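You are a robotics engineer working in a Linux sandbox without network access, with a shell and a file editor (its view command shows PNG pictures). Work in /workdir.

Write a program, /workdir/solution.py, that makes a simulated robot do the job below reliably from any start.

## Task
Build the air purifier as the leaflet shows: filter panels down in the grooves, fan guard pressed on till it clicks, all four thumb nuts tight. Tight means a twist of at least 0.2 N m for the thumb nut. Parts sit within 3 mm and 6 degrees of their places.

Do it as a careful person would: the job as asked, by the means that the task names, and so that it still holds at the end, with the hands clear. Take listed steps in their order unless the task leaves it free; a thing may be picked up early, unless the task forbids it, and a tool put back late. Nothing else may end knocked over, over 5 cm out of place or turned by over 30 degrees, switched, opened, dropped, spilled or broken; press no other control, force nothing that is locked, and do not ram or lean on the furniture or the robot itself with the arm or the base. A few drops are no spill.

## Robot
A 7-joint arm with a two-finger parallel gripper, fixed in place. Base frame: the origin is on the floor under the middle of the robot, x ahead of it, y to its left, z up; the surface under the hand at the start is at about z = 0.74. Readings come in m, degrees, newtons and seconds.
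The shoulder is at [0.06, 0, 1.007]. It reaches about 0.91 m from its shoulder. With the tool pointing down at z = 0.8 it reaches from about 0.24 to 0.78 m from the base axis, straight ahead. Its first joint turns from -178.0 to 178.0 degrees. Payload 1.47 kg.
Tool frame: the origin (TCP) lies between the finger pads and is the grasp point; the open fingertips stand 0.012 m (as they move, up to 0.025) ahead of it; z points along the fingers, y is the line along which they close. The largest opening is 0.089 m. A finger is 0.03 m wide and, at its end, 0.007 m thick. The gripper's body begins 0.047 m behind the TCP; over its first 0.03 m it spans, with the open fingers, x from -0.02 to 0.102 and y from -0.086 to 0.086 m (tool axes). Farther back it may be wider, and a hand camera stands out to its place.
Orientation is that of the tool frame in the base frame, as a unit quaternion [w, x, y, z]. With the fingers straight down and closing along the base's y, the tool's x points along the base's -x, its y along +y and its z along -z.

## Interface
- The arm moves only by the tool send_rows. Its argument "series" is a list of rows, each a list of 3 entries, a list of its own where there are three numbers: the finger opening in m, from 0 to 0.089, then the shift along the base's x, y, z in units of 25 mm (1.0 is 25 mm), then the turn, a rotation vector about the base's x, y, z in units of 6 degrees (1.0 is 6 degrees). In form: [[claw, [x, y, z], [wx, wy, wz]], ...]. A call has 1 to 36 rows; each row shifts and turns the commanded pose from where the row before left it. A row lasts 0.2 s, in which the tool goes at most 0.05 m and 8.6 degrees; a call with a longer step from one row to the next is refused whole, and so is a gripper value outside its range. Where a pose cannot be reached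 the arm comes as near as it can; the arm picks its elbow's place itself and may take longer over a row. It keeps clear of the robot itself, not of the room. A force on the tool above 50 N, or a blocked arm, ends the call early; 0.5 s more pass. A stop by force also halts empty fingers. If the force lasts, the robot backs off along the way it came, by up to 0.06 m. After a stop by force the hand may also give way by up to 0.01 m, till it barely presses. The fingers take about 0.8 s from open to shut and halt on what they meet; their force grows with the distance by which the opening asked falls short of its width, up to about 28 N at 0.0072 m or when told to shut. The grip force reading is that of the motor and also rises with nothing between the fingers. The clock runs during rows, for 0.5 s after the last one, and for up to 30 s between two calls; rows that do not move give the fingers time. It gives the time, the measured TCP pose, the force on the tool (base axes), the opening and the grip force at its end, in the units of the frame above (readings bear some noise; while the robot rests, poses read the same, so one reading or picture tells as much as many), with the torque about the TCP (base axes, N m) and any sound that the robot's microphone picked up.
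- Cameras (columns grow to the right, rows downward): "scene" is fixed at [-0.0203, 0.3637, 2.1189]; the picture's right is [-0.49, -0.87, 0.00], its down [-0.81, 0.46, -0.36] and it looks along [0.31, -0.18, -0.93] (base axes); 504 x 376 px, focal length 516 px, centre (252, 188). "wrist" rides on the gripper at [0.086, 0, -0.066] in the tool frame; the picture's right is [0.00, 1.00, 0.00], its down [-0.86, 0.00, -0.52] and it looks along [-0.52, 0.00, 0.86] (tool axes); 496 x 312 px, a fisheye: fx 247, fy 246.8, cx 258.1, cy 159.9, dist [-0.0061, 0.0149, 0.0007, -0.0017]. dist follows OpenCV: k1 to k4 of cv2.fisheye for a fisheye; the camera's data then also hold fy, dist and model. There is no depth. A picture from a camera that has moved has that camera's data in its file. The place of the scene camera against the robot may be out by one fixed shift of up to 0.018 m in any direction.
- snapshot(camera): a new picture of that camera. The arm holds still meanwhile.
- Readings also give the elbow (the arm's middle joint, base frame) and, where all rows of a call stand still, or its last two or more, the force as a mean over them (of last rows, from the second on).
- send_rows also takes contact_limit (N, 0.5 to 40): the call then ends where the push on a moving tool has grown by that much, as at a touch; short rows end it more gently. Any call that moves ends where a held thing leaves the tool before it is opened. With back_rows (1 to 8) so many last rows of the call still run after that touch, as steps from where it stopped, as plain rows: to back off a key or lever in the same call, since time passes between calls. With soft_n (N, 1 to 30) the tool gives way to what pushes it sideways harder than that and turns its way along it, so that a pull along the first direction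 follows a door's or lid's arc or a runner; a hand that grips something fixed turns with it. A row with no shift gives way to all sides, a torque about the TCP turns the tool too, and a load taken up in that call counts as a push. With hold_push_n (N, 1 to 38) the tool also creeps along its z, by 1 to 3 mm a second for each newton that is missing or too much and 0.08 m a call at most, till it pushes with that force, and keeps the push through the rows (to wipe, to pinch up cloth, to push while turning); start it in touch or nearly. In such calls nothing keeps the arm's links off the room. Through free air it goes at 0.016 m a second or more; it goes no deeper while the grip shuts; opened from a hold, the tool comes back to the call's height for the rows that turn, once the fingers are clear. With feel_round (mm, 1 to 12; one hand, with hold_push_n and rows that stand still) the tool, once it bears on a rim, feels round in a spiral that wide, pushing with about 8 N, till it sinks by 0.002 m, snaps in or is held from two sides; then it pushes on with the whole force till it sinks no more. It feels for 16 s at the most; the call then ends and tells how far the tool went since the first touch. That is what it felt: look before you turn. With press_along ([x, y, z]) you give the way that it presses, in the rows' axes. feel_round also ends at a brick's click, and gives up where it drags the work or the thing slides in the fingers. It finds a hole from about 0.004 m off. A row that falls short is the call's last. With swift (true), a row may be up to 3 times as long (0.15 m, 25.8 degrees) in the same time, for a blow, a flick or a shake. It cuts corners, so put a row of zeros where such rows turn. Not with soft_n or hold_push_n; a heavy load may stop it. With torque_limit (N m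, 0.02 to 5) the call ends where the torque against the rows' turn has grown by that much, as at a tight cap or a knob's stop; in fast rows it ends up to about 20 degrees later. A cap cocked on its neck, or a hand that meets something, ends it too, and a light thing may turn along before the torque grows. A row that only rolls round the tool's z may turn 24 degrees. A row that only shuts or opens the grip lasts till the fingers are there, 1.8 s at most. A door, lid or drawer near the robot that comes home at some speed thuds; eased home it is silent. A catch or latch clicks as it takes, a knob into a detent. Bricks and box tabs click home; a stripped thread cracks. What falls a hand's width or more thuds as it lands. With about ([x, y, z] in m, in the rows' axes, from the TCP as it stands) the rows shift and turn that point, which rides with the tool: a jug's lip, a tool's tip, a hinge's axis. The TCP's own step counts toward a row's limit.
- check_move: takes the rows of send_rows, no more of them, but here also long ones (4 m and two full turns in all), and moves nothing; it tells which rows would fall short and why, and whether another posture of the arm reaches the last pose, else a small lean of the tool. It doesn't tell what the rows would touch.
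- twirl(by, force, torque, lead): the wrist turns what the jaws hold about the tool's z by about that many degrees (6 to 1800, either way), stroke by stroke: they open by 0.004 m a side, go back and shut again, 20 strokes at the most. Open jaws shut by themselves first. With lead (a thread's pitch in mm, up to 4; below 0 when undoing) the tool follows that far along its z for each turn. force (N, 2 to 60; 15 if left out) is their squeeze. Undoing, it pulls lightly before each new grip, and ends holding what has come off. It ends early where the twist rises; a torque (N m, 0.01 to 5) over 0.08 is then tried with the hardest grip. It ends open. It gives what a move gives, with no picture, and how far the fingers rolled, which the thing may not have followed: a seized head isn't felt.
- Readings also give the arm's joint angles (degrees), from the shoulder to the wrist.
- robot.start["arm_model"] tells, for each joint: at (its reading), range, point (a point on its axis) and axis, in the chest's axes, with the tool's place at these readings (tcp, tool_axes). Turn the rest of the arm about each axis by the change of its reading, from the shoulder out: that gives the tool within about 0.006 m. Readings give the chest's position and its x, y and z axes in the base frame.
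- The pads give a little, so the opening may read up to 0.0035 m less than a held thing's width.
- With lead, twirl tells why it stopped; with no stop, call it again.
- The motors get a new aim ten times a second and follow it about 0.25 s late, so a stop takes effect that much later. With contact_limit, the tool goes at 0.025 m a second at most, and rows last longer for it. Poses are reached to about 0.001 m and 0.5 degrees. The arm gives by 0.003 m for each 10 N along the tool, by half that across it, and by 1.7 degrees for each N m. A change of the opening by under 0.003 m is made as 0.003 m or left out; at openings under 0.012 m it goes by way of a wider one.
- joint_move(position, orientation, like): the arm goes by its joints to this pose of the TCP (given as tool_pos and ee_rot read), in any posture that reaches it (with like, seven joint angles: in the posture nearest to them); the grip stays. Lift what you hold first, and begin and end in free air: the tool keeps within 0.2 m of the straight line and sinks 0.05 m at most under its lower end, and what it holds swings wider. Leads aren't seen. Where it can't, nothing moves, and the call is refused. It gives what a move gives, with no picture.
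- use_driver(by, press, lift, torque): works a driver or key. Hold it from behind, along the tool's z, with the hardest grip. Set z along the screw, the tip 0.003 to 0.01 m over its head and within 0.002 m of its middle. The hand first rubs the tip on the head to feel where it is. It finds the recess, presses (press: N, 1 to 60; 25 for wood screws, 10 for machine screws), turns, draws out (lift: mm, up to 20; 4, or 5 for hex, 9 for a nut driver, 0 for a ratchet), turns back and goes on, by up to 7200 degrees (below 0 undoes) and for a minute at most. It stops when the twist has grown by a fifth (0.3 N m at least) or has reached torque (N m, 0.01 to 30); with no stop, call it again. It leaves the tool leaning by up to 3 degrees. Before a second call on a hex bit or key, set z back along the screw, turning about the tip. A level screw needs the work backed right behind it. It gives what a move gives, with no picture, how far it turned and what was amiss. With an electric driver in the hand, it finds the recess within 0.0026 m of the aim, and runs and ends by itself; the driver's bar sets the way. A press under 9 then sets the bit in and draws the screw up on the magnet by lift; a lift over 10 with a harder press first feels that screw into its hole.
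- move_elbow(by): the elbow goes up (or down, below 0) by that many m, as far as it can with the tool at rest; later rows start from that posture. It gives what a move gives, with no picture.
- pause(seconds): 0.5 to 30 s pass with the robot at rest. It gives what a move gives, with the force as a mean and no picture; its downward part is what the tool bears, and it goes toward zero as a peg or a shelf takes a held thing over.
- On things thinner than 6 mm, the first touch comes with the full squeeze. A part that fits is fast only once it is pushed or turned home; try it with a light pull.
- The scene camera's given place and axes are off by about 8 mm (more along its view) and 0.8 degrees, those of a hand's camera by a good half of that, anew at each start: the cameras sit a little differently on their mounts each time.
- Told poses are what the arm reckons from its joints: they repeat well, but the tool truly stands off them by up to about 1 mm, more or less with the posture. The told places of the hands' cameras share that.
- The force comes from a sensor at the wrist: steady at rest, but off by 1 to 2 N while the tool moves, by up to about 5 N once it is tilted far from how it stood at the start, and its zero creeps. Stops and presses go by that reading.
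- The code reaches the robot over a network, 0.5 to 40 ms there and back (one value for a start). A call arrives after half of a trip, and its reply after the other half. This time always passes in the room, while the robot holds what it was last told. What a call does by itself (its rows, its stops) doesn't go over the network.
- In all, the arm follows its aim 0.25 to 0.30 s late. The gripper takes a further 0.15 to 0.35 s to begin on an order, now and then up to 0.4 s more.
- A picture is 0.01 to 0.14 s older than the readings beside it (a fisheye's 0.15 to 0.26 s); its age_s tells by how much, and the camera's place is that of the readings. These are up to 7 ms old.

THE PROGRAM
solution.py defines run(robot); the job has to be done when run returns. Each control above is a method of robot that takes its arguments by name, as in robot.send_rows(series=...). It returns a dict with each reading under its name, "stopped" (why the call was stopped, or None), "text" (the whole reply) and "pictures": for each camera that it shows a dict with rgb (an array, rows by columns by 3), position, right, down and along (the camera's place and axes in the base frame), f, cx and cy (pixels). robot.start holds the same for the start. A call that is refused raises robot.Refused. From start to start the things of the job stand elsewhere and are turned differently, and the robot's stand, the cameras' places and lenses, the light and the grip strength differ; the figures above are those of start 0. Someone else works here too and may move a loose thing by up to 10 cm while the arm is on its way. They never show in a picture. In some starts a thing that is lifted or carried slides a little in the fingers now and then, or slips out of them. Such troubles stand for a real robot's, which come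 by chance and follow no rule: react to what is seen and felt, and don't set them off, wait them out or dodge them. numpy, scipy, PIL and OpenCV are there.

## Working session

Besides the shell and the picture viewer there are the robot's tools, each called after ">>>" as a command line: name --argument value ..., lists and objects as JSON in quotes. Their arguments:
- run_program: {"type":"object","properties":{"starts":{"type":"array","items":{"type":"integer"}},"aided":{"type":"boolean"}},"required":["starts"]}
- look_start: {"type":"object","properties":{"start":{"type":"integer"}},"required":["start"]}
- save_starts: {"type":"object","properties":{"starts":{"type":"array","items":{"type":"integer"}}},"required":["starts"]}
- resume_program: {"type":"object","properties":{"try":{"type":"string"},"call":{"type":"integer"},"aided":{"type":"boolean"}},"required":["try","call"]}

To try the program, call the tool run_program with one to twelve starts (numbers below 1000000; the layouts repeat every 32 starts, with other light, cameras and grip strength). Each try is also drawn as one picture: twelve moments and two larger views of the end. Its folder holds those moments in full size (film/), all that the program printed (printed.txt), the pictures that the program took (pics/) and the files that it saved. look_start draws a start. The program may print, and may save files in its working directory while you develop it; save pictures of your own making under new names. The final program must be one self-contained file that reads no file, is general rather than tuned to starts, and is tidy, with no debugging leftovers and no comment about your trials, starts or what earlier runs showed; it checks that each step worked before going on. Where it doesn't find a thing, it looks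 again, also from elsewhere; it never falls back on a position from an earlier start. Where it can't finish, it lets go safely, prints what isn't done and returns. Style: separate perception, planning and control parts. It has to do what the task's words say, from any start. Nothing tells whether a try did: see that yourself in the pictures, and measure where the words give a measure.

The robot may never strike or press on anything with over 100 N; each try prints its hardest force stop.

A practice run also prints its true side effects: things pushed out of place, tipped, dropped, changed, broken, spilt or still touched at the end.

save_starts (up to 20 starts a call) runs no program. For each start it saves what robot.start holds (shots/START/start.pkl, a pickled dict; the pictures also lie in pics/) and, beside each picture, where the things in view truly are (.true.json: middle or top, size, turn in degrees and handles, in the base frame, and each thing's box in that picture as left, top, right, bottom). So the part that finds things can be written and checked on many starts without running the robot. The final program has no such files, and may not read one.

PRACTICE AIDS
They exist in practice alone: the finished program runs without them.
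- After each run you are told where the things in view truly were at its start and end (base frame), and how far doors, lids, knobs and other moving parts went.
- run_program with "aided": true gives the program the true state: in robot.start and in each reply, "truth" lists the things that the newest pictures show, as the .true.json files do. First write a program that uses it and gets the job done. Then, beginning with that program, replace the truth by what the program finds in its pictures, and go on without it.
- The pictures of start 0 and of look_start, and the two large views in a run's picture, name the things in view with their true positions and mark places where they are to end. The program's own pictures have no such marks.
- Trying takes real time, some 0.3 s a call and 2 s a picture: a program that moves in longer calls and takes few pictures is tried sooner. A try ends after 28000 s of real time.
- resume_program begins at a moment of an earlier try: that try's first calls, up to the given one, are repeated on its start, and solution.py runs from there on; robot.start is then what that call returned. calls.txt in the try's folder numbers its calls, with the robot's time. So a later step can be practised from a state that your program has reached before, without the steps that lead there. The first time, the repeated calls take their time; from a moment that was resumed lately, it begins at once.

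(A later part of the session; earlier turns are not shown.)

```bash
cd /workdir && wc runs/010_start9/out.txt && cut -c1-190 runs/010_start9/out.txt | grep -v '^    ' | head -150
```

```text
  356  5441 28383 runs/010_start9/out.txt
 go #2 t3 z340.0 off[0.2 0.0 0.0] F[-0.0 0.1 -0.1] w88.7  
 go #4 t5 z339.7 off[-0.1 0.1 -0.2] F[0.2 -0.3 -0.1] w88.7  
 go #6 t7 z340.1 off[-0.2 -0.5 0.1] F[0.0 -0.3 -0.1] w88.7  
 go #8 t9 z339.7 off[-0.4 0.4 -0.2] F[-0.1 -0.3 0.0] w88.7  
 go #10 t11 z340.1 off[-0.3 0.1 0.1] F[-0.3 -0.2 -0.2] w88.7  
 go #12 t13 z339.9 off[0.4 -0.0 -0.1] F[-0.2 -0.1 -0.2] w88.7  
 go #14 t20 z339.9 off[0.5 -0.0 -0.1] F[-0.2 -0.1 -0.1] w88.7  
 go #16 t22 z339.9 off[-0.1 0.3 -0.0] F[0.1 0.2 -0.1] w88.7  
 go #18 t24 z339.9 off[-0.3 0.1 -0.1] F[0.1 0.4 -0.1] w88.7  
 go #20 t26 z340.3 off[-0.1 -0.0 0.2] F[-0.2 0.4 -0.1] w88.7  
 go #22 t28 z340.3 off[-0.2 -0.2 0.1] F[-0.2 0.5 -0.2] w88.7  
 go #24 t30 z340.4 off[0.0 -0.1 0.3] F[-0.2 0.1 -0.1] w88.7  
 go #26 t32 z339.6 off[-0.2 -0.0 -0.3] F[-0.3 0.3 -0.2] w88.7  
 go #28 t34 z340.5 off[0.3 -0.2 0.3] F[-0.5 0.3 -0.0] w88.7  
 go #30 t36 z339.6 off[0.3 -0.1 -0.3] F[-0.1 -0.0 -0.2] w88.7  
 go #32 t43 z245.2 off[-0.1 0.5 0.2] F[0.1 0.1 -0.4] w88.7  
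 go #34 t47 z245.0 off[-0.0 -0.3 -0.0] F[-0.3 -0.0 -0.1] w88.7  
 go #36 t51 z244.8 off[-0.1 -0.2 -0.2] F[-0.1 0.0 -0.3] w88.7  
 go #38 t55 z244.6 off[-0.1 0.2 -0.2] F[-0.3 -0.2 -0.1] w88.7  
calibration 0.98 [-0.5 0.7 7.8 0.1 -0.1 0.1] vs truth -0.2 -0.5 -0.5 yaw 0.3 tilt 0.0/0
found [('base', '-0.2 -0.5 -0.5 '), ('leaflet', ''), ('deck', '-0.2 0.7 -0.7 y'), ('guard', '1.0 -0.4 -1.1 y'), ('panel', '-0.1 -0.0 0.2 y'), ('panel', '0.5 -0.1 0.2 ya'), ('panel', '-0.2 0.
post 0.60 [365.1 382.6 740.0] lean [0.0 -0.0 0.0]
 go #41 t76 z126.5 off[0.2 -0.1 -0.2] F[-0.0 0.3 -0.3] w43.5  
  confirm post 0.74 81 [-0.2 -0.5 1.6 0.0 0.0 0.9] vs truth -0.1 -0.9 1.2 yaw 0.7 tilt 0.0/0
 down #44 t79 z88.4 off[0.3 0.1 0.0] F[-0.3 0.1 -0.1] w43.5  
  confirm post 0.68 81 [0.2 0.3 0.3 0.0 -0.0 -0.6] vs truth 0.1 -0.6 1.5 yaw 0.1 tilt 0.0/0
 shut #46 t81 z88.8 off[0.2 0.5 0.4] F[-0.3 0.1 0.3] w28.1  
  hold 0.66 59 [0.1 -0.1 0.1 0.4 -0.2 0.0] vs truth 0.1 -0.2 1.7 yaw -0.2 tilt 0.0/0
 go #48 t86 z242.9 off[0.0 0.2 0.0] F[-0.2 -0.4 -0.6] w28.1  
  held 1 0.81 59 [-0.1 0.1 -0.8 0.1 -0.1 -0.0] vs truth -0.2 0.1 1.2 yaw 0.5 tilt 0.4/0
  assembly 0.91 174 0.22 [-0.3 0.2 0.4 0.0 0.0 -0.1] vs truth -0.5 -0.3 -0.1 yaw 0.2 tilt 0.0/0
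  held 1 0.81 59 [0.2 0.1 0.5 0.1 -0.0 -0.0] vs truth 0.3 -0.1 1.1 yaw 0.5 tilt 0.5/0
  held 1 0.63 54 [-0.4 0.0 -0.6 0.0 -0.1 -0.1] vs truth -0.2 0.1 0.6 yaw -0.1 tilt 0.4/0
 lowered 0 [0.0 0.0 0.0] height 0.57 #54 t95 z113.7 off[0.6 0.4 0.0] F[-0.7 -0.2 0.5] w28.1 stopped in row 30: touch 
  assembly 0.84 240 0.12 [-0.2 -0.1 0.5 -0.0 0.0 0.2] vs truth -0.8 -0.3 0.4 yaw 0.4 tilt 0.0/0
  inspect 0.70 77 [0.2 0.1 -0.5 0.0 -0.0 -0.2] vs truth -0.7 0.1 0.0 yaw 0.2 tilt 0.0/0
post 0.60 [513.0 382.7 740.0] lean [0.0 -0.0 0.0]
 go #59 t103 z126.3 off[0.2 -0.1 -0.3] F[-0.1 0.3 -0.2] w44.1  
  confirm post 0.70 82 [-0.1 -0.9 1.3 0.0 -0.0 -0.4] vs truth -0.0 -0.1 1.0 yaw -0.2 tilt 0.0/0
 down #62 t106 z87.7 off[0.1 -0.1 -0.4] F[-0.1 0.2 0.1] w44.1  
  confirm post 0.65 79 [0.2 0.2 0.2 0.0 -0.0 -0.2] vs truth 0.2 0.1 1.2 yaw -0.4 tilt 0.0/0
 shut #64 t108 z87.8 off[0.1 -0.1 -0.3] F[-0.1 0.2 0.1] w28.1  
  hold 0.64 59 [-0.0 -0.6 -0.9 0.1 0.2 -0.0] vs truth 0.6 0.4 1.5 yaw -0.2 tilt 0.0/0
 go #66 t113 z242.5 off[-0.0 0.1 -0.1] F[-0.4 -0.1 -0.4] w28.1  
  held 1 0.62 56 [-0.4 0.0 1.3 0.1 0.1 0.0] vs truth 0.2 -0.2 6.6 yaw -0.3 tilt 0.4/0
  assembly 0.97 141 0.24 [0.7 0.1 -0.5 -0.0 -0.0 -0.0] vs truth -0.1 -0.2 -0.1 yaw 0.4 tilt 0.0/0
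  held 2 0.89 61 [0.1 0.1 -6.1 0.1 -0.2 -0.0] vs truth 0.2 0.0 0.8 yaw -0.4 tilt 0.3/0
  held 1 0.64 55 [-0.0 0.2 0.1 0.1 -0.0 -0.1] vs truth -0.4 -0.3 0.9 yaw 0.1 tilt 0.1/0
 lowered 0 [0.0 0.0 0.0] height 0.61 #72 t122 z116.6 off[0.2 -0.1 0.0] F[-0.4 0.3 0.3] w28.1 stopped in row 29: touch 
  assembly 0.87 190 0.15 [-0.3 -0.5 0.3 0.0 0.0 0.0] vs truth -0.4 -0.7 0.2 yaw 0.4 tilt 0.0/0
  inspect 0.71 77 [0.0 0.0 -0.2 0.0 -0.0 -0.3] vs truth -1.0 -0.6 0.2 yaw 0.2 tilt 0.0/0
post 0.65 [596.7 427.1 740.0] lean [0.0 -0.0 0.0]
 go #77 t130 z126.2 off[-0.0 0.1 -0.4] F[-0.1 0.4 -0.5] w44.1  
  confirm post 0.81 72 [0.2 -1.0 0.2 0.0 0.0 -0.0] vs truth -0.1 -0.8 -0.1 yaw 0.0 tilt 0.0/0
 down #80 t133 z87.4 off[0.1 0.0 0.4] F[-0.4 0.3 -0.1] w44.1  
  confirm post 0.73 67 [0.1 0.7 0.9 0.0 0.0 0.5] vs truth -0.0 -0.1 0.8 yaw 0.6 tilt 0.0/0
 shut #82 t135 z87.3 off[0.4 0.0 0.3] F[-0.1 0.3 -0.1] w28.1  
  hold 0.78 59 [-0.9 -0.1 -1.3 -0.0 0.0 0.5] vs truth 0.1 0.3 1.4 yaw -0.3 tilt 0.0/0
 go #84 t141 z242.1 off[0.2 -0.1 -0.1] F[-0.1 -0.0 -0.8] w28.1  
  held 1 0.84 63 [-0.3 0.2 -0.8 0.1 0.1 0.1] vs truth -0.4 0.6 0.8 yaw -0.6 tilt 0.3/0
  assembly 0.91 306 0.16 [-0.1 0.2 -0.5 0.0 0.0 0.2] vs truth -0.5 -0.5 -0.2 yaw 0.6 tilt 0.0/0
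  held 1 0.83 63 [-0.0 0.0 -0.1 0.1 -0.0 0.0] vs truth -0.2 0.4 0.2 yaw -0.5 tilt 0.4/0
  held 6 0.65 36 [0.2 -0.0 0.2 -0.1 -0.0 0.1] vs truth 0.0 -0.2 0.9 yaw 0.1 tilt 0.3/0
 lowered 0 [0.0 0.0 0.0] height 0.99 #90 t150 z112.4 off[0.8 0.3 0.0] F[-0.5 0.2 0.4] w28.1 stopped in row 30: touch 
  assembly 0.84 325 0.11 [0.2 -0.1 1.0 0.0 -0.0 -0.0] vs truth -0.3 -0.6 0.7 yaw 0.6 tilt 0.0/0
  inspect 0.74 77 [-0.0 -0.0 0.4 0.0 -0.0 0.8] vs truth 0.1 -0.5 1.3 yaw 0.4 tilt 0.0/0
post 0.61 [619.7 373.6 740.0] lean [0.0 -0.0 0.0]
 go #95 t158 z126.4 off[-0.1 -0.0 -0.2] F[-0.1 0.5 -0.3] w44.1  
  confirm post 0.89 81 [-0.0 -1.3 1.0 0.0 -0.0 -0.4] vs truth -0.3 -0.7 0.6 yaw -0.3 tilt 0.0/0
 down #98 t161 z87.3 off[0.2 0.0 -0.5] F[-0.4 0.4 -0.2] w44.1  
  confirm post 0.84 79 [-0.1 0.3 0.1 0.0 -0.0 0.1] vs truth -0.4 -0.4 0.8 yaw -0.2 tilt 0.0/0
 shut #100 t163 z87.8 off[0.4 -0.5 0.0] F[-0.3 0.5 0.0] w28.1  
  hold 0.78 59 [-0.0 0.2 -0.3 0.1 0.1 0.1] vs truth 0.3 -0.3 0.9 yaw -0.2 tilt 0.0/0
 go #102 t168 z243.0 off[0.2 -0.2 -0.4] F[-0.6 0.3 -0.6] w28.1  
  held 1 0.81 59 [0.1 0.1 -0.5 0.1 0.1 -0.0] vs truth -0.1 -0.4 0.8 yaw 0.4 tilt 0.3/0
  assembly 0.89 228 0.22 [0.6 0.4 -0.4 0.0 -0.0 -0.1] vs truth 0.3 -0.2 0.3 yaw 0.4 tilt 0.0/0
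  held 1 0.80 61 [0.0 0.1 0.1 0.1 0.0 -0.0] vs truth -0.8 0.2 0.4 yaw 0.5 tilt 0.4/0
  held 1 0.75 61 [-0.2 -0.1 -0.0 -0.1 0.1 -0.0] vs truth 0.2 -0.3 -0.0 yaw 0.5 tilt 0.3/0
 lowered 0 [0.0 0.0 0.0] height 85.48 #108 t172 z198.2 off[-0.5 -0.1 0.0] F[-1.2 0.5 -0.7] w28.1 stopped in row 9: touch 
  held 1 0.78 60 [-0.2 -0.0 -0.0 0.0 0.1 0.0] vs truth 0.0 -0.5 0.1 yaw 0.5 tilt 0.4/0
 lowered 1 [0.9 0.0 0.0] height 86.45 #111 t175 z199.2 off[-0.1 0.0 0.0] F[-0.5 0.4 -0.1] w28.1 stopped in row 3: touch 
  held 1 0.80 59 [0.0 -0.0 0.0 0.0 0.0 0.0] vs truth -0.5 0.1 0.9 yaw -0.5 tilt 0.2/0
 lowered 2 [0.0 0.9 0.0] height 85.39 #114 t177 z198.1 off[-0.2 0.0 0.0] F[-0.8 0.2 -0.6] w28.1 stopped in row 3: touch 
  held 3 0.79 29 [-0.0 0.1 -4.3 0.0 -0.0 0.0] vs truth -0.6 -0.2 -3.8 yaw -0.5 tilt 0.1/0
 lowered 3 [-0.9 0.0 0.0] height -4.22 #117 t183 z112.8 off[-0.2 -0.2 0.0] F[-0.4 0.6 0.6] w28.1 stopped in row 24: touch 
  assembly 0.89 255 0.13 [-0.7 -0.3 -0.3 0.0 -0.0 0.2] vs truth -0.3 -0.5 0.0 yaw 0.6 tilt 0.0/0
  inspect 0.82 77 [-0.1 -0.1 0.0 0.0 -0.0 0.1] vs truth -0.6 -0.3 0.2 yaw -0.3 tilt 0.0/0
panel 0.01 [322.5 268.9 750.0] lean [0.0 -0.0 0.0]
 go #122 t192 z137.1 off[0.0 -0.3 0.0] F[-0.1 0.8 -0.3] w28.1  
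  confirm panel 1.00 77 [-0.2 -0.8 0.2 0.0 -0.0 0.2] vs truth 0.3 -0.9 0.3 yaw 0.2 tilt 0.0/0
 down #125 t195 z101.6 off[-0.2 0.0 -0.5] F[-0.4 0.8 -0.2] w28.1  
  confirm panel 0.99 76 [0.3 0.9 1.3 0.0 0.0 -0.1] vs truth 0.6 0.0 1.6 yaw 0.1 tilt 0.0/0
 shut #127 t196 z101.7 off[-0.2 0.1 -0.4] F[-0.5 0.8 0.0] w11.9  
  hold 1.00 49 [-0.7 0.1 -1.5 -0.0 -0.1 0.2] vs truth 0.3 0.2 0.3 yaw 0.1 tilt 0.0/0
 go #129 t201 z228.1 off[0.1 -0.4 0.1] F[0.0 0.6 -0.6] w11.9  
  held 1 0.98 54 [-0.3 -0.1 0.0 -0.0 0.2 0.2] vs truth -0.7 -0.1 1.0 yaw 0.1 tilt 0.2/0
  assembly 0.85 360 0.12 [0.1 0.4 0.3 0.0 -0.0 0.1] vs truth -0.3 -0.1 0.4 yaw 0.7 tilt 0.0/0
  held 1 0.98 54 [-0.0 0.0 0.2 0.0 0.0 0.0] vs truth 0.2 -0.3 1.4 yaw -0.4 tilt 0.2/0
  held 1 0.96 26 [-0.2 -0.0 0.6 -0.0 0.0 0.0] vs truth -0.7 -0.3 1.5 yaw -0.3 tilt 0.1/0
 lowered 0 [0.0 0.0 0.0] height 1.08 #135 t209 z116.6 off[0.9 0.2 0.0] F[-0.3 0.7 0.3] w11.9 stopped in row 25: touch 
  assembly 0.84 493 0.08 [-0.2 -0.2 -0.2 -0.0 0.0 -0.1] vs truth -0.5 -0.4 0.1 yaw 0.5 tilt 0.0/0
  inspect 0.92 64 [-0.0 0.2 -0.3 -0.0 0.0 -0.0] vs truth -1.7 -0.5 0.5 yaw -0.5 tilt 0.0/0
panel 0.02 [381.8 265.1 750.0] lean [0.0 0.0 -0.0]
 go #140 t217 z137.3 off[0.1 0.2 0.2] F[-0.2 0.9 -0.3] w28.1  
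  confirm panel 0.97 79 [0.4 -1.1 0.1 0.0 -0.0 -0.1] vs truth 0.2 -1.1 0.2 yaw 0.1 tilt 0.0/0
 down #143 t220 z102.1 off[0.2 -0.0 0.1] F[-0.4 0.7 -0.2] w28.1  
  confirm panel 1.00 82 [0.2 0.9 1.2 -0.0 0.0 -0.0] vs truth 0.4 -0.1 1.4 yaw 0.1 tilt 0.0/0
 shut #145 t222 z102.1 off[0.2 -0.0 0.1] F[-0.3 0.6 -0.1] w11.9  
  hold 1.00 54 [-0.9 0.2 -1.1 0.1 0.1 0.0] vs truth 0.4 -0.2 0.4 yaw 0.1 tilt 0.0/0
 go #147 t227 z228.7 off[-0.2 0.3 0.1] F[-0.1 0.9 -0.5] w11.9  
  held 1 0.96 54 [-0.1 0.2 -0.2 0.2 0.1 0.2] vs truth -0.4 -0.6 0.9 yaw 0.0 tilt 0.4/0
  assembly 0.81 372 0.12 [0.5 0.1 -0.1 0.0 0.0 0.1] vs truth 0.1 -0.3 0.1 yaw 0.6 tilt 0.0/0
  held 1 0.98 54 [-0.1 -0.0 -0.2 -0.0 0.0 -0.0] vs truth -0.6 -0.4 1.0 yaw 0.4 tilt 0.1/0
  held 1 0.93 29 [-0.0 0.0 1.2 0.0 -0.0 0.0] vs truth -0.3 -0.5 1.5 yaw 0.4 tilt 0.1/0
 lowered 0 [0.0 0.0 0.0] height 1.52 #153 t235 z117.2 off[0.2 -0.2 0.0] F[-0.9 0.9 2.5] w11.9 stopped in row 25: touch 
  assembly 0.78 498 0.09 [-0.1 -0.5 0.1 0.0 0.0 -0.2] vs truth -0.0 -0.7 0.2 yaw 0.5 tilt 0.0/0
  inspect 0.93 73 [0.9 -0.2 0.9 0.0 0.0 -0.1] vs truth 0.2 -0.7 1.7 yaw 0.3 tilt 0.0/0
panel 0.32 [441.9 261.0 750.0] lean [0.0 -0.0 0.0]
 go #158 t244 z136.2 off[-0.3 0.1 -0.6] F[-0.3 1.0 0.0] w28.1  
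  confirm panel 0.97 65 [-0.0 -1.0 0.6 0.0 -0.0 -0.0] vs truth -0.1 -1.0 0.7 yaw -0.0 tilt 0.0/0
 down #161 t246 z102.0 off[0.3 -0.0 -0.5] F[-0.6 1.0 0.3] w28.1  
  confirm panel 0.98 59 [0.4 0.8 0.6 0.0 0.0 0.1] vs truth 0.3 -0.1 1.3 yaw 0.1 tilt 0.0/0
 shut #163 t248 z102.2 off[0.3 0.1 -0.3] F[-0.3 0.9 0.4] w11.9  
  hold 0.98 44 [-0.2 0.1 -1.2 -0.0 -0.0 0.1] vs truth 0.3 -0.7 0.8 yaw -0.0 tilt 0.0/0
 go #165 t252 z228.0 off[-0.2 -0.0 -0.2] F[-0.2 0.7 -0.5] w11.9  
  held 1 1.00 56 [0.1 0.1 -5.8 -0.1 -0.1 0.1] vs truth 0.1 0.1 -0.1 yaw 0.3 tilt 0.2/0
  assembly 0.83 432 0.12 [0.5 0.4 -0.3 0.0 0.0 0.2] vs truth 0.5 -0.3 -0.1 yaw 0.6 tilt 0.0/0
  held 1 1.00 56 [0.1 -0.1 -0.0 -0.0 -0.1 0.0] vs truth 0.0 -0.2 0.4 yaw -0.2 tilt 0.1/0
  held 1 0.92 36 [0.1 0.0 0.3 0.0 -0.0 0.1] vs truth -0.0 -0.4 -0.2 yaw -0.2 tilt 0.2/0
 lowered 0 [0.0 0.0 0.0] height 0.45 #171 t260 z122.1 off[0.6 0.4 0.0] F[-0.5 0.6 0.4] w11.9 stopped in row 25: touch 
  assembly 0.77 547 0.08 [0.3 -0.3 -0.3 0.0 0.0 0.0] vs truth 0.9 -0.6 -0.4 yaw 0.6 tilt 0.0/0
  inspect 0.92 62 [-0.1 1.5 0.7 -0.0 0.0 0.1] vs truth -0.5 -0.0 0.9 yaw -0.3 tilt 0.0/0
panel 0.34 [502.0 257.0 750.0] lean [0.0 0.0 -0.0]
 go #176 t267 z137.7 off[0.4 -0.0 0.4] F[-0.1 0.8 0.0] w28.1  
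  confirm panel 0.98 56 [-0.1 -1.2 0.6 0.0 -0.0 0.1] vs truth -0.1 -1.2 0.8 yaw 0.1 tilt 0.0/0
 down #179 t270 z102.6 off[-0.3 -0.2 0.1] F[-0.2 0.8 0.3] w28.1  
  confirm panel 1.00 56 [0.0 1.0 0.2 -0.0 0.0 -0.1] vs truth -0.1 -0.2 1.0 yaw -0.1 tilt 0.0/0
 shut #181 t272 z102.6 off[-0.3 -0.2 0.1] F[-0.3 0.7 0.4] w11.9  
  hold 0.98 53 [-1.1 0.1 -0.6 0.1 -0.2 -0.0] vs truth -0.0 -0.1 0.5 yaw 0.4 tilt 0.0/0
 go #183 t276 z228.6 off[-0.0 0.0 0.1] F[-0.1 0.6 -0.3] w11.9  
  held 1 1.00 53 [0.1 -0.5 -7.3 -0.2 -0.0 -0.1] vs truth 0.1 0.1 0.1 yaw -0.2 tilt 0.2/0
  assembly 0.78 433 0.12 [-0.8 0.1 -0.4 0.0 -0.0 -0.2] vs truth 0.1 -0.6 -0.8 yaw 0.5 tilt 0.0/0
  held 1 1.00 53 [-0.0 -0.1 -0.1 -0.0 0.0 0.0] vs truth 0.3 -0.5 0.6 yaw -0.3 tilt 0.2/0
  held 1 0.90 41 [-0.1 0.9 0.6 -0.1 -0.0 -0.1] vs truth -0.1 1.1 0.4 yaw 0.2 tilt 0.2/0
 lowered 0 [0.0 0.0 0.0] height 1.77 #189 t284 z124.6 off[0.1 -0.1 0.0] F[-0.6 0.8 0.9] w11.9 stopped in row 25: touch 
  assembly 0.74 566 0.09 [-0.2 0.1 0.4 0.0 -0.0 -0.1] vs truth -0.1 -0.5 -0.4 yaw 0.3 tilt 0.0/0
  inspect 0.98 62 [-0.6 0.5 3.5 -0.0 -0.0 -0.3] vs truth -0.4 0.7 3.8 yaw 0.1 tilt 0.0/0
deck 0.00 [550.8 -215.3 740.0] lean [-0.0 -0.0 0.0]
 go #194 t293 z67.0 off[0.1 0.2 -0.3] F[-0.2 0.6 -0.1] w20.0  
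  confirm deck 0.89 217 [-0.2 -0.4 1.0 -0.0 -0.0 0.0] vs truth -0.4 0.3 0.2 yaw 0.3 tilt 0.0/0
```

View /workdir/runs/010_start9/film.png

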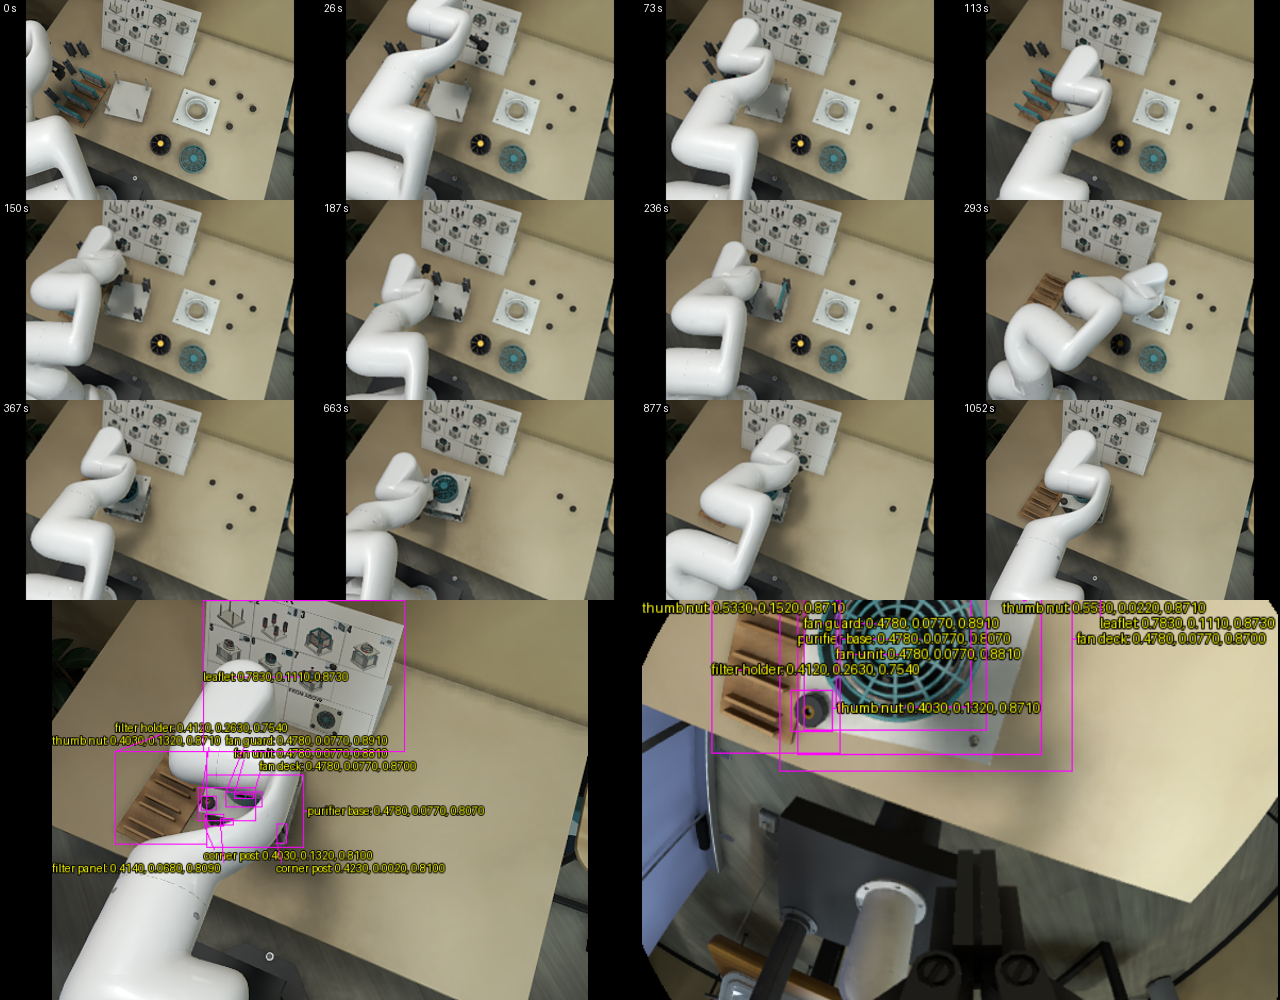

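```bash
cd /workdir && cut -c1-170 runs/010_start9/out.txt | grep -v '^    ' | sed -n '151,330p'
```

```text
 down #197 t295 z37.2 off[0.1 0.1 -0.4] F[-0.5 0.6 0.2] w20.0  
  confirm deck 0.92 178 [-0.0 -0.1 -0.4 -0.0 0.0 0.0] vs truth -0.4 0.2 -0.1 yaw 0.3 tilt 0.0/0
 shut #199 t297 z37.3 off[-0.0 0.0 -0.3] F[-0.5 0.7 0.3] w7.2  
  hold 0.91 182 [0.2 -0.7 -0.1 -0.0 -0.0 0.3] vs truth -0.8 -0.0 0.1 yaw 0.1 tilt 0.0/0
 go #201 t301 z192.6 off[0.1 0.0 0.0] F[-0.8 1.3 -1.3] w7.2  
  held 1 0.83 203 [-0.3 -0.1 -4.9 0.8 0.1 -0.9] vs truth -1.1 -0.7 0.3 yaw -0.3 tilt 1.0/1
  assembly 0.00 0 1414.23 [0.0 0.0 0.0 -0.0 0.0 0.0] vs truth -0.1 -0.5 -0.4 yaw 0.3 tilt 0.0/0
 go #203 t303 z232.2 off[-0.3 0.0 -0.2] F[-0.3 0.5 -1.5] w7.2  
  assembly 0.80 213 0.20 [-0.2 -0.2 0.7 0.0 0.0 0.2] vs truth -0.3 -0.6 0.2 yaw 0.6 tilt 0.0/0
 go #205 t305 z198.3 off[-0.1 0.3 0.5] F[-0.2 0.7 -1.9] w7.2  
  held 1 0.91 209 [0.0 0.3 -0.5 -0.4 0.0 -0.0] vs truth -0.7 -0.6 0.5 yaw -0.3 tilt 0.6/1
  held 5 0.83 182 [0.1 -1.2 2.5 -2.3 0.1 -0.0] vs truth -0.7 -0.4 0.9 yaw 0.4 tilt 2.8/3
 lowered 0 [0.0 0.0 0.0] height 5.05 #210 t310 z159.5 off[0.6 1.0 0.0] F[-0.7 1.1 1.4] w7.2 stopped in row 7: touch 
  held 6 0.82 173 [-0.1 -0.5 1.3 -2.1 0.1 -0.0] vs truth -0.7 -0.5 0.7 yaw 0.3 tilt 2.9/3
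 lowered 1 [0.9 0.0 0.0] height 4.67 #213 t312 z159.3 off[-0.1 0.6 0.0] F[-1.3 1.0 1.1] w7.5 stopped in row 4: touch 
  held 2 0.90 182 [-0.4 1.4 -2.6 2.6 0.2 -0.2] vs truth -0.2 -0.4 0.6 yaw 0.2 tilt 2.4/3
 lowered 2 [0.0 0.9 0.0] height 5.29 #216 t315 z164.7 off[0.2 -1.0 0.0] F[0.6 -2.2 -1.9] w7.2 stopped in row 2: touch 
  held 1 0.86 177 [0.1 -0.2 0.5 -0.2 0.2 0.2] vs truth -0.0 -0.7 0.2 yaw -0.2 tilt 0.1/0
 lowered 3 [-0.9 0.0 0.0] height 0.07 #219 t317 z157.2 off[0.6 0.2 0.0] F[-0.8 0.8 0.2] w7.2 stopped in row 4: touch 
  assembly 0.79 203 0.13 [0.2 -0.1 -0.1 0.0 0.0 0.2] vs truth -0.1 0.3 -0.2 yaw -0.2 tilt 0.0/0
  inspect 0.79 204 [-0.0 0.0 0.0 0.0 0.0 -0.0] vs truth -0.1 0.3 -0.2 yaw -0.2 tilt 0.0/0
fan 0.60 [353.7 -126.7 740.0] lean [0.0 -0.0 0.0]
 go #224 t326 z70.0 off[0.1 -0.0 0.2] F[-0.1 0.7 -0.1] w47.6  
  confirm fan 0.94 84 [-0.1 -0.2 1.3 0.0 0.0 0.0] vs truth -0.4 0.1 1.7 yaw 0.0 tilt 0.0/0
 down #227 t328 z46.4 off[-0.1 -0.1 -0.4] F[-0.4 0.9 0.3] w47.6  
  confirm fan 0.91 82 [0.2 -0.4 0.0 0.0 0.0 0.0] vs truth -0.1 -0.3 1.8 yaw 0.0 tilt 0.0/0
 shut #229 t330 z46.6 off[-0.0 -0.2 -0.2] F[-0.5 0.9 0.7] w31.9  
  hold 0.93 80 [0.0 0.1 0.1 0.1 -0.1 0.2] vs truth -0.4 -0.2 0.7 yaw 0.0 tilt 0.0/0
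 go #231 t334 z213.0 off[-0.1 0.4 -0.1] F[-0.7 1.6 -0.7] w31.9  
  held 6 0.71 76 [0.2 0.1 -0.2 0.1 -0.6 -0.0] vs truth -0.1 -0.0 0.5 yaw 0.0 tilt 0.8/0
  assembly 0.90 148 0.14 [0.1 -0.3 0.2 0.0 0.0 -0.1] vs truth -0.1 -0.0 0.1 yaw -0.2 tilt 0.0/0
  held 6 0.67 73 [0.1 0.0 -0.1 0.1 -0.4 -0.0] vs truth -0.4 -0.0 0.4 yaw 0.0 tilt 0.5/1
  held 1 0.93 41 [0.1 0.0 -0.1 0.1 -0.5 -0.0] vs truth -0.1 -0.4 0.1 yaw 0.0 tilt 0.8/0
 lowered 0 [0.0 0.0 0.0] height -0.17 #237 t339 z171.7 off[0.9 0.5 0.0] F[-0.8 0.6 0.9] w31.9 stopped in row 7: touch 
  assembly 0.94 191 0.13 [-0.1 0.2 -0.1 0.0 0.0 0.0] vs truth -0.2 0.2 -0.0 yaw -0.2 tilt 0.1/0
  inspect 0.64 55 [2.9 0.1 5.0 -0.0 0.0 0.0] vs truth 2.7 0.3 6.2 yaw 0.0 tilt 0.1/0
guard 0.00 [348.0 -270.4 740.0] lean [-0.0 -0.0 0.0]
 go #242 t347 z86.5 off[-0.1 -0.3 -0.4] F[-0.2 0.4 -0.1] w46.7  
  confirm guard 0.76 120 [-1.4 0.8 1.3 -0.0 -0.0 0.0] vs truth -0.4 0.5 0.2 yaw 0.0 tilt 0.0/0
 down #245 t350 z66.3 off[0.6 0.2 -0.1] F[-0.7 0.8 0.5] w46.7  
  confirm guard 0.73 118 [0.0 -0.1 -0.0 -0.0 0.0 0.0] vs truth -0.3 0.3 0.2 yaw 0.0 tilt 0.0/0
 shut #247 t351 z66.4 off[0.6 0.1 0.0] F[-0.7 0.9 0.4] w29.9  
  hold 0.71 109 [0.2 0.2 -0.0 -0.1 0.0 0.1] vs truth -0.0 -0.4 0.2 yaw 0.0 tilt 0.0/0
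 go #249 t356 z232.8 off[0.1 0.3 -0.1] F[-0.3 0.8 -0.4] w29.9  
  held 1 0.83 95 [-0.1 0.1 -0.1 0.1 0.1 -0.0] vs truth -0.1 -0.3 -0.1 yaw 0.0 tilt 0.4/0
  assembly 0.99 82 0.20 [0.0 0.1 0.1 -0.0 -0.0 -0.0] vs truth -0.2 0.3 0.1 yaw -0.2 tilt 0.1/0
  held 1 0.94 94 [-0.1 -0.0 -0.0 0.0 0.1 0.0] vs truth 0.3 -0.1 0.2 yaw 0.0 tilt 0.4/0
  held 1 0.87 90 [0.0 -0.0 0.1 -0.1 0.0 0.0] vs truth -0.3 -0.5 0.6 yaw 0.0 tilt 0.1/0
 lowered 0 [0.0 0.0 0.0] height 1.55 #255 t360 z192.6 off[0.6 0.5 0.0] F[-0.6 0.8 0.9] w29.9 stopped in row 7: touch 
  assembly 0.94 214 0.14 [0.4 0.2 0.2 -0.0 0.0 -0.0] vs truth 0.2 0.6 0.3 yaw -0.2 tilt 0.2/0
  inspect 0.92 97 [0.5 0.2 0.6 0.0 -0.0 0.0] vs truth -0.3 -0.2 0.6 yaw 0.0 tilt 0.3/0
 press #261 t368 z202.7 off[0.4 -0.1 0.0] F[-0.7 0.1 0.9] w0.0  
 press #262 t369 z202.6 off[0.6 0.1 2.9] F[-2.1 0.2 5.4] w0.0  
 press #263 t370 z202.6 off[0.9 0.1 5.9] F[-3.0 0.2 10.3] w0.0  
 press #264 t371 z202.5 off[1.4 0.1 8.8] F[-5.3 -0.3 15.6] w0.0  
 press #265 t372 z202.5 off[2.2 0.2 11.8] F[-5.9 -0.1 20.4] w0.0  
 press #266 t374 z202.4 off[3.0 0.5 14.7] F[-5.6 -1.2 25.0] w0.0  
HEARD snap 267
 press #267 t375 z201.2 off[3.5 0.8 16.5] F[-5.8 -1.0 28.7] w0.0  snap
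nut 6.00 [708.0 -237.1 740.0] lean [0.0 0.0 -0.0]
 go #270 t384 z52.8 off[-0.1 0.0 -0.1] F[-0.4 0.5 -0.2] w42.0  
  confirm nut 0.83 64 [-1.1 -0.5 0.8 -0.0 -0.0 0.0] vs truth -1.1 -0.6 0.4 yaw 0.0 tilt 0.0/0
 down #273 t387 z28.8 off[-0.2 -0.1 -0.4] F[-0.3 0.8 0.2] w42.0  
  confirm nut 0.70 64 [-1.6 0.3 -0.8 -0.0 -0.0 -0.0] vs truth -2.7 -0.3 -0.4 yaw 0.0 tilt 0.0/0
 shut #275 t388 z28.9 off[-0.2 -0.1 -0.3] F[-0.3 0.7 0.2] w26.7  
  hold 0.78 51 [1.8 -0.4 1.3 0.0 0.1 -0.0] vs truth -3.2 0.5 -0.8 yaw 0.0 tilt 0.0/0
 go #277 t393 z186.5 off[-0.2 -0.2 -0.1] F[-0.6 0.8 -0.2] w26.7  
  held 1 0.95 44 [0.6 0.2 0.4 0.0 -0.1 -0.0] vs truth -2.1 -1.2 -0.9 yaw 0.0 tilt 0.2/0
  assembly 0.94 97 0.23 [-0.5 -0.7 0.1 0.0 -0.0 -0.2] vs truth -0.3 -0.1 0.5 yaw -0.4 tilt 0.3/0
  held 1 0.89 44 [0.4 0.2 0.4 0.0 -0.1 -0.0] vs truth -2.0 -0.9 -0.1 yaw 0.0 tilt 0.2/0
  held 1 0.93 42 [0.2 0.0 0.2 -0.0 -0.1 -0.0] vs truth -0.9 -0.6 0.3 yaw 0.0 tilt 0.2/0
 lowered 0 [0.0 0.0 0.0] height 9.42 #283 t397 z162.2 off[0.5 0.5 0.0] F[-0.8 0.5 0.4] w26.7 stopped in row 4: touch 
  held 1 0.93 43 [0.1 0.1 0.0 0.0 -0.1 -0.0] vs truth -1.8 -0.3 0.4 yaw 0.0 tilt 0.3/1
 lowered 1 [0.9 0.0 0.0] height 9.44 #286 t399 z162.2 off[0.2 -0.4 0.0] F[-0.9 0.6 0.1] w26.7 stopped in row 3: touch 
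  held 1 0.90 41 [0.0 0.0 0.1 0.0 -0.0 -0.0] vs truth -0.9 -0.5 0.5 yaw 0.0 tilt 0.2/1
 lowered 2 [0.0 0.9 0.0] height 8.91 #289 t402 z161.6 off[-0.3 -0.3 0.0] F[-0.4 0.3 0.3] w26.7 stopped in row 3: touch 
  held 1 0.93 40 [-0.0 -0.1 0.1 0.0 -0.1 -0.0] vs truth -1.5 -1.2 0.2 yaw 0.0 tilt 0.1/0
 lowered 3 [-0.9 0.0 0.0] height 5.08 #292 t404 z157.7 off[0.3 -0.3 0.0] F[-0.1 0.1 0.7] w26.7 stopped in row 3: touch 
  nut 0.74 50 [-0.1 -0.0 -0.2 0.0 -0.0 -0.0] vs truth -1.0 -1.0 0.7 yaw 0.0 tilt 0.6/0
 twirl 1060.00 7 #296 t472 z155.8 off[0.0 0.0 0.0] F[0.0 0.7 -0.0] w40.9   None
 twirl 900.00 6 #297 t534 z152.9 off[0.0 0.0 0.0] F[0.0 1.0 0.2] w40.9   None
 twirl 205.00 4 #298 t569 z152.5 off[0.0 0.0 0.0] F[-0.2 1.1 0.2] w40.3   the twist at the wrist rose to the torque asked for
  assembly 0.86 172 0.18 [-0.5 0.7 -0.1 0.0 0.0 0.1] vs truth -0.7 -0.4 0.4 yaw -0.3 tilt 0.6/0
  inspect 0.94 50 [-0.5 0.4 -0.7 -0.0 -0.0 0.0] vs truth -1.0 0.2 -0.0 yaw 0.0 tilt 1.0/0
nut 6.00 [538.3 -368.3 740.0] lean [0.0 0.0 -0.0]
 go #302 t577 z52.3 off[0.0 -0.2 -0.3] F[-0.3 1.2 0.1] w40.3  
  confirm nut 0.92 64 [-1.5 0.2 0.5 -0.0 -0.0 -0.0] vs truth -1.2 0.9 0.1 yaw 0.0 tilt 0.0/0
 down #305 t579 z28.3 off[-0.0 0.7 -0.6] F[-0.4 1.4 0.2] w40.3  
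  confirm nut 0.77 64 [-0.1 0.4 -0.1 -0.0 -0.0 -0.0] vs truth -1.3 1.3 0.0 yaw 0.0 tilt 0.0/0
 shut #307 t581 z28.5 off[-0.0 0.7 -0.4] F[-0.3 1.1 0.6] w26.4  
  hold 0.84 51 [0.2 -0.0 0.4 0.0 -0.0 0.1] vs truth -1.5 1.4 -0.2 yaw 0.0 tilt 0.0/0
 go #309 t588 z185.6 off[-0.1 0.3 -0.2] F[0.3 1.3 -0.1] w26.4  
  held 1 0.82 51 [0.4 0.2 0.5 0.0 -0.0 0.0] vs truth -1.7 -0.4 -0.0 yaw 0.0 tilt 0.4/0
  assembly 0.74 112 0.27 [0.3 0.0 0.1 0.0 -0.0 0.0] vs truth -0.5 -0.4 0.4 yaw -0.3 tilt 1.0/0
 go #311 t590 z225.5 off[0.1 -0.1 -0.1] F[0.2 0.6 0.3] w26.4  
  assembly 0.86 277 0.13 [0.1 0.5 0.1 0.0 -0.0 0.2] vs truth -0.7 0.1 0.4 yaw -0.2 tilt 1.0/0
 go #313 t592 z185.5 off[0.2 0.6 0.1] F[0.1 1.4 -0.0] w26.4  
  held 1 0.82 49 [0.3 0.1 0.3 0.0 -0.0 0.0] vs truth -1.0 -0.3 0.4 yaw 0.0 tilt 0.0/0
  held 1 0.81 42 [0.0 -0.0 0.1 0.0 -0.0 0.0] vs truth -1.1 -0.4 0.4 yaw 0.0 tilt 0.0/0
 lowered 0 [0.0 0.0 0.0] height 5.46 #318 t596 z157.4 off[-0.3 -0.3 0.0] F[0.0 1.0 0.7] w26.4 stopped in row 4: touch 
  nut 0.75 51 [-0.2 -0.4 -0.3 0.0 -0.0 -0.0] vs truth -1.2 -0.2 0.5 yaw 0.0 tilt 1.8/0
 twirl 1080.00 7 #322 t663 z155.9 off[0.0 0.0 0.0] F[-0.2 1.4 0.5] w40.3   None
 twirl 900.00 6 #323 t725 z154.1 off[0.0 0.0 0.0] F[-0.1 1.2 0.4] w39.1   None
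 twirl 195.00 5 #324 t767 z154.2 off[0.0 0.0 0.0] F[-0.1 1.1 0.3] w39.7   the twist at the wrist rose to the torque asked for
  assembly 0.85 126 0.23 [-0.1 -0.4 -0.7 -0.0 -0.0 0.1] vs truth -0.7 -0.3 -0.2 yaw -0.0 tilt 1.8/0
  inspect 0.94 53 [0.2 0.5 -0.3 -0.0 -0.0 0.0] vs truth -1.0 -0.0 -0.2 yaw 0.0 tilt 3.0/0
nut 8.67 [689.6 -371.9 740.0] lean [-5.0 -8.7 0.0]
 go #328 t777 z54.4 off[0.1 0.2 -0.3] F[0.3 0.9 0.2] w42.3  
  confirm nut 0.91 64 [-1.1 -0.4 0.8 -0.0 -0.0 0.0] vs truth -0.5 -0.3 0.4 yaw 0.0 tilt 0.0/0
 down #331 t779 z30.9 off[0.2 -0.3 -0.4] F[0.2 1.1 0.4] w42.3  
  confirm nut 0.79 66 [-0.5 0.6 -0.4 -0.0 -0.0 -0.0] vs truth -1.1 0.3 0.0 yaw 0.0 tilt 0.0/0
 shut #333 t781 z31.1 off[0.2 -0.3 -0.2] F[0.2 1.0 0.4] w26.7  
  hold 0.79 53 [1.2 -0.6 1.0 0.1 0.1 0.0] vs truth -1.6 1.1 -0.4 yaw 0.0 tilt 0.0/0
 go #335 t786 z61.3 off[-0.1 0.3 -0.2] F[0.4 1.1 0.2] w26.7  
  held 1 0.96 53 [0.3 -0.2 0.2 -0.1 -0.1 -0.0] vs truth -1.0 0.2 -0.2 yaw 0.0 tilt 0.3/0
 put down #338 t789 z31.3 off[0.5 -0.5 0.0] F[0.2 1.1 1.2] w26.7 stopped in row 5: touch 
nut 6.00 [625.0 -300.0 740.0] lean [0.0 -0.0 0.0]
 go #341 t796 z52.6 off[-0.2 0.2 -0.2] F[0.2 1.0 -0.1] w42.0  
  confirm nut 0.88 66 [0.2 -0.5 0.5 -0.0 -0.0 -0.0] vs truth -0.8 -0.5 0.1 yaw 0.0 tilt 0.0/0
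 down #344 t798 z28.9 off[0.1 -0.1 -0.0] F[0.1 1.0 0.4] w42.0  
  confirm nut 0.73 66 [-1.3 0.8 -0.8 -0.0 -0.0 -0.0] vs truth -2.1 0.3 -0.7 yaw 0.0 tilt 0.0/0
 shut #346 t800 z28.5 off[0.5 0.1 -0.4] F[0.1 1.1 0.3] w26.7  
  hold 0.79 53 [1.7 -0.8 1.2 0.1 0.1 -0.0] vs truth -3.0 1.3 -1.2 yaw 0.0 tilt 0.0/0
 go #348 t805 z186.0 off[-0.3 0.3 -0.0] F[0.3 0.9 -0.1] w26.7  
  held 1 1.00 48 [0.7 0.1 0.5 0.0 -0.1 -0.0] vs truth -2.3 -0.6 -0.1 yaw 0.0 tilt 0.3/0
  assembly 0.87 134 0.17 [0.3 -0.3 1.3 0.0 -0.0 -0.0] vs truth -0.4 -0.6 1.0 yaw -0.1 tilt 3.0/0
  held 1 0.98 48 [0.5 0.1 0.4 0.0 -0.1 -0.0] vs truth -1.5 -0.2 0.1 yaw 0.0 tilt 0.2/0
  held 1 1.00 39 [0.1 -0.0 0.1 -0.0 -0.0 0.0] vs truth -1.3 -0.7 -0.6 yaw 0.0 tilt 0.2/1
 lowered 0 [0.0 0.0 0.0] height 7.95 #354 t809 z161.2 off[-0.2 -0.2 0.0] F[-0.4 0.9 0.7] w26.7 stopped in row 4: touch 
  nut 0.94 48 [-0.7 -0.5 -0.7 0.0 -0.0 0.0] vs truth -0.8 -0.7 0.7 yaw 0.0 tilt 5.3/0
 twirl 1060.00 7 #358 t876 z155.4 off[0.0 0.0 0.0] F[0.1 1.1 0.3] w40.9   None
 twirl 900.00 6 #359 t941 z152.0 off[0.0 0.0 0.0] F[0.6 0.9 0.5] w40.9   None
 twirl 211.00 4 #360 t975 z150.5 off[0.0 0.0 0.0] F[0.3 1.2 0.3] w40.0   the twist at the wrist rose to the torque asked for
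  assembly 0.70 108 0.24 [1.8 -0.0 1.1 0.0 -0.0 1.4] vs truth 1.4 -0.7 2.1 yaw 1.3 tilt 5.3/0
  inspect 0.00 0 [0.0 0.0 0.0 0.0 0.0 0.0] vs truth 2.9 2.2 2.3 yaw 0.0 tilt 9.1/0
nut 8.93 [654.3 -440.4 740.0] lean [-5.0 -8.7 0.0]
 go #364 t984 z54.9 off[0.2 -0.2 -0.1] F[0.7 0.8 0.3] w43.2  
  confirm nut 0.89 64 [-1.1 -0.3 0.9 -0.0 -0.0 -0.0] vs truth -0.8 0.2 0.5 yaw 0.0 tilt 0.0/0
 down #367 t987 z32.3 off[0.3 -0.5 0.7] F[0.4 0.9 0.4] w43.2  
  confirm nut 0.82 66 [-0.1 0.1 -0.3 -0.0 -0.0 -0.0] vs truth -0.9 0.3 0.3 yaw 0.0 tilt 0.0/0
 shut #369 t988 z32.1 off[0.3 -0.3 0.5] F[0.5 1.0 0.6] w26.7  
  hold 0.78 54 [0.9 -0.4 1.5 0.2 0.1 -0.1] vs truth -1.5 0.3 -0.3 yaw 0.0 tilt 0.0/0
 go #371 t993 z61.9 off[-0.0 0.1 -0.2] F[0.7 0.8 0.3] w26.7  
  held 1 0.98 54 [0.3 -0.2 0.3 -0.1 -0.2 -0.0] vs truth -0.8 -0.0 -0.1 yaw 0.0 tilt 0.3/0
 put down #374 t996 z32.0 off[0.5 -0.4 0.0] F[0.6 1.0 1.2] w26.7 stopped in row 5: touch 
nut 6.00 [575.0 -375.0 740.0] lean [0.0 -0.0 0.0]
 go #377 t1003 z52.9 off[-0.2 0.1 0.0] F[0.5 0.7 0.3] w41.5  
  confirm nut 0.94 64 [0.4 0.0 0.6 -0.0 -0.0 -0.0] vs truth -1.6 1.0 0.2 yaw 0.0 tilt 0.0/0
 down #380 t1006 z29.1 off[0.5 0.1 0.1] F[0.3 0.8 0.5] w41.5  
  confirm nut 0.83 64 [-0.7 0.2 -0.2 -0.0 -0.0 -0.0] vs truth -2.2 1.2 -0.0 yaw 0.0 tilt 0.0/0
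 shut #382 t1007 z29.1 off[0.4 -0.0 0.1] F[0.3 0.9 0.9] w26.7  
  hold 0.78 51 [1.1 -0.7 1.0 -0.1 0.2 -0.1] vs truth -1.7 1.4 -0.5 yaw 0.0 tilt 0.0/0
 go #384 t1013 z187.4 off[0.1 -0.2 -0.2] F[0.7 0.8 0.4] w26.7  
  held 1 0.88 51 [0.4 0.2 0.4 0.1 -0.1 0.0] vs truth -1.4 -1.5 -0.8 yaw 0.0 tilt 0.2/0
  assembly 0.30 40 748.37 [-1.3 -0.2 0.0 -0.0 0.0 -1.4] vs truth 0.1 -0.9 2.0 yaw -0.1 tilt 9.1/0
 go #386 t1015 z227.2 off[-0.3 0.3 -0.1] F[0.1 1.1 0.7] w26.7  
  assembly 0.44 125 0.34 [-1.0 -2.6 -0.1 0.0 -0.0 -1.5] vs truth 0.5 -3.3 1.8 yaw -0.2 tilt 9.1/0
 go #388 t1017 z227.8 off[0.4 0.1 -0.1] F[0.5 0.3 0.7] w26.7  
  assembly 0.49 150 0.37 [-0.8 -2.6 0.3 0.0 0.0 -1.5] vs truth 0.6 -3.3 2.2 yaw -0.2 tilt 9.1/0
 go #390 t1022 z290.4 off[0.2 0.2 0.3] F[0.0 1.1 0.4] w26.7  
 go #392 t1024 z290.1 off[-0.0 -0.1 -0.0] F[0.6 0.7 0.6] w26.7  
 go #394 t1030 z290.0 off[-0.2 -0.2 -0.1] F[0.4 0.7 0.7] w26.7  
 go #396 t1032 z289.5 off[0.0 0.1 -0.4] F[0.1 0.5 0.8] w26.7  
  assembly 0.58 501 0.18 [-1.1 -2.7 -0.0 0.0 -0.0 -1.5] vs truth 0.3 -3.3 1.9 yaw -0.2 tilt 9.1/0
  assembly 0.46 327 0.44 [2.2 -5.0 0.0 -0.0 0.0 -3.5] vs truth 0.7 -5.6 1.8 yaw -0.5 tilt 12.9/0
  assembly 0.07 212 1.00 [-19.3 4.1 -0.0 -0.0 0.0 -6.2] vs truth 33.1 -119.6 1.8 yaw 14.7 tilt 12.9/0
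  assembly 0.08 194 0.96 [-0.5 5.4 0.0 -0.0 0.0 -4.4] vs truth 90.9 -94.3 1.8 yaw -13.5 tilt 12.9/0
  assembly 0.11 192 1.42 [-10.8 17.4 0.0 0.0 -0.0 0.7] vs truth 200.7 -184.3 1.8 yaw -8.4 tilt 12.9/0
  assembly 0.13 152 1.09 [-1.5 -5.7 0.0 -0.0 0.0 7.9] vs truth 215.9 230.6 1.8 yaw -1.2 tilt 12.9/0
 go #398 t1039 z186.9 off[0.0 -0.1 0.3] F[0.6 0.7 0.4] w26.7  
  held 1 0.87 45 [0.3 0.2 0.3 0.1 -0.1 0.0] vs truth -1.9 -0.5 -0.4 yaw 0.0 tilt 0.3/0
  held 1 0.86 42 [0.2 0.1 0.2 -0.0 0.0 -0.0] vs truth -1.2 -1.4 0.6 yaw 0.0 tilt 0.3/3
 lowered 0 [0.0 0.0 0.0] height 8.13 #403 t1043 z162.2 off[0.2 0.4 0.0] F[0.4 0.3 1.0] w26.7 stopped in row 3: touch 
  nut 0.00 1 [0.0 0.0 0.0 -0.0 -0.0 -0.0] vs truth -129.8 -20.5 7.9 yaw 0.0 tilt 15.7/0
HEARD thud, thud 406
 twirl 0.00 0 #407 t1048 z160.5 off[0.0 0.0 0.0] F[0.4 0.6 0.9] w0.0   the jaws are shut, and hold nothing
  assembly 0.00 0 1414.23 [0.0 0.0 0.0 0.0 -0.0 -0.0] vs truth 0.3 -3.3 1.6 yaw -0.3 tilt 15.7/0
  inspect 0.00 0 [0.0 0.0 0.0 -0.0 -0.0 -0.0] vs truth -129.8 -20.5 1.9 yaw 0.0 tilt 15.7/0
 go #410 t1051 z300.1 off[-0.4 0.0 -0.1] F[0.2 0.4 0.8] w0.0  
cpu 33.14
```

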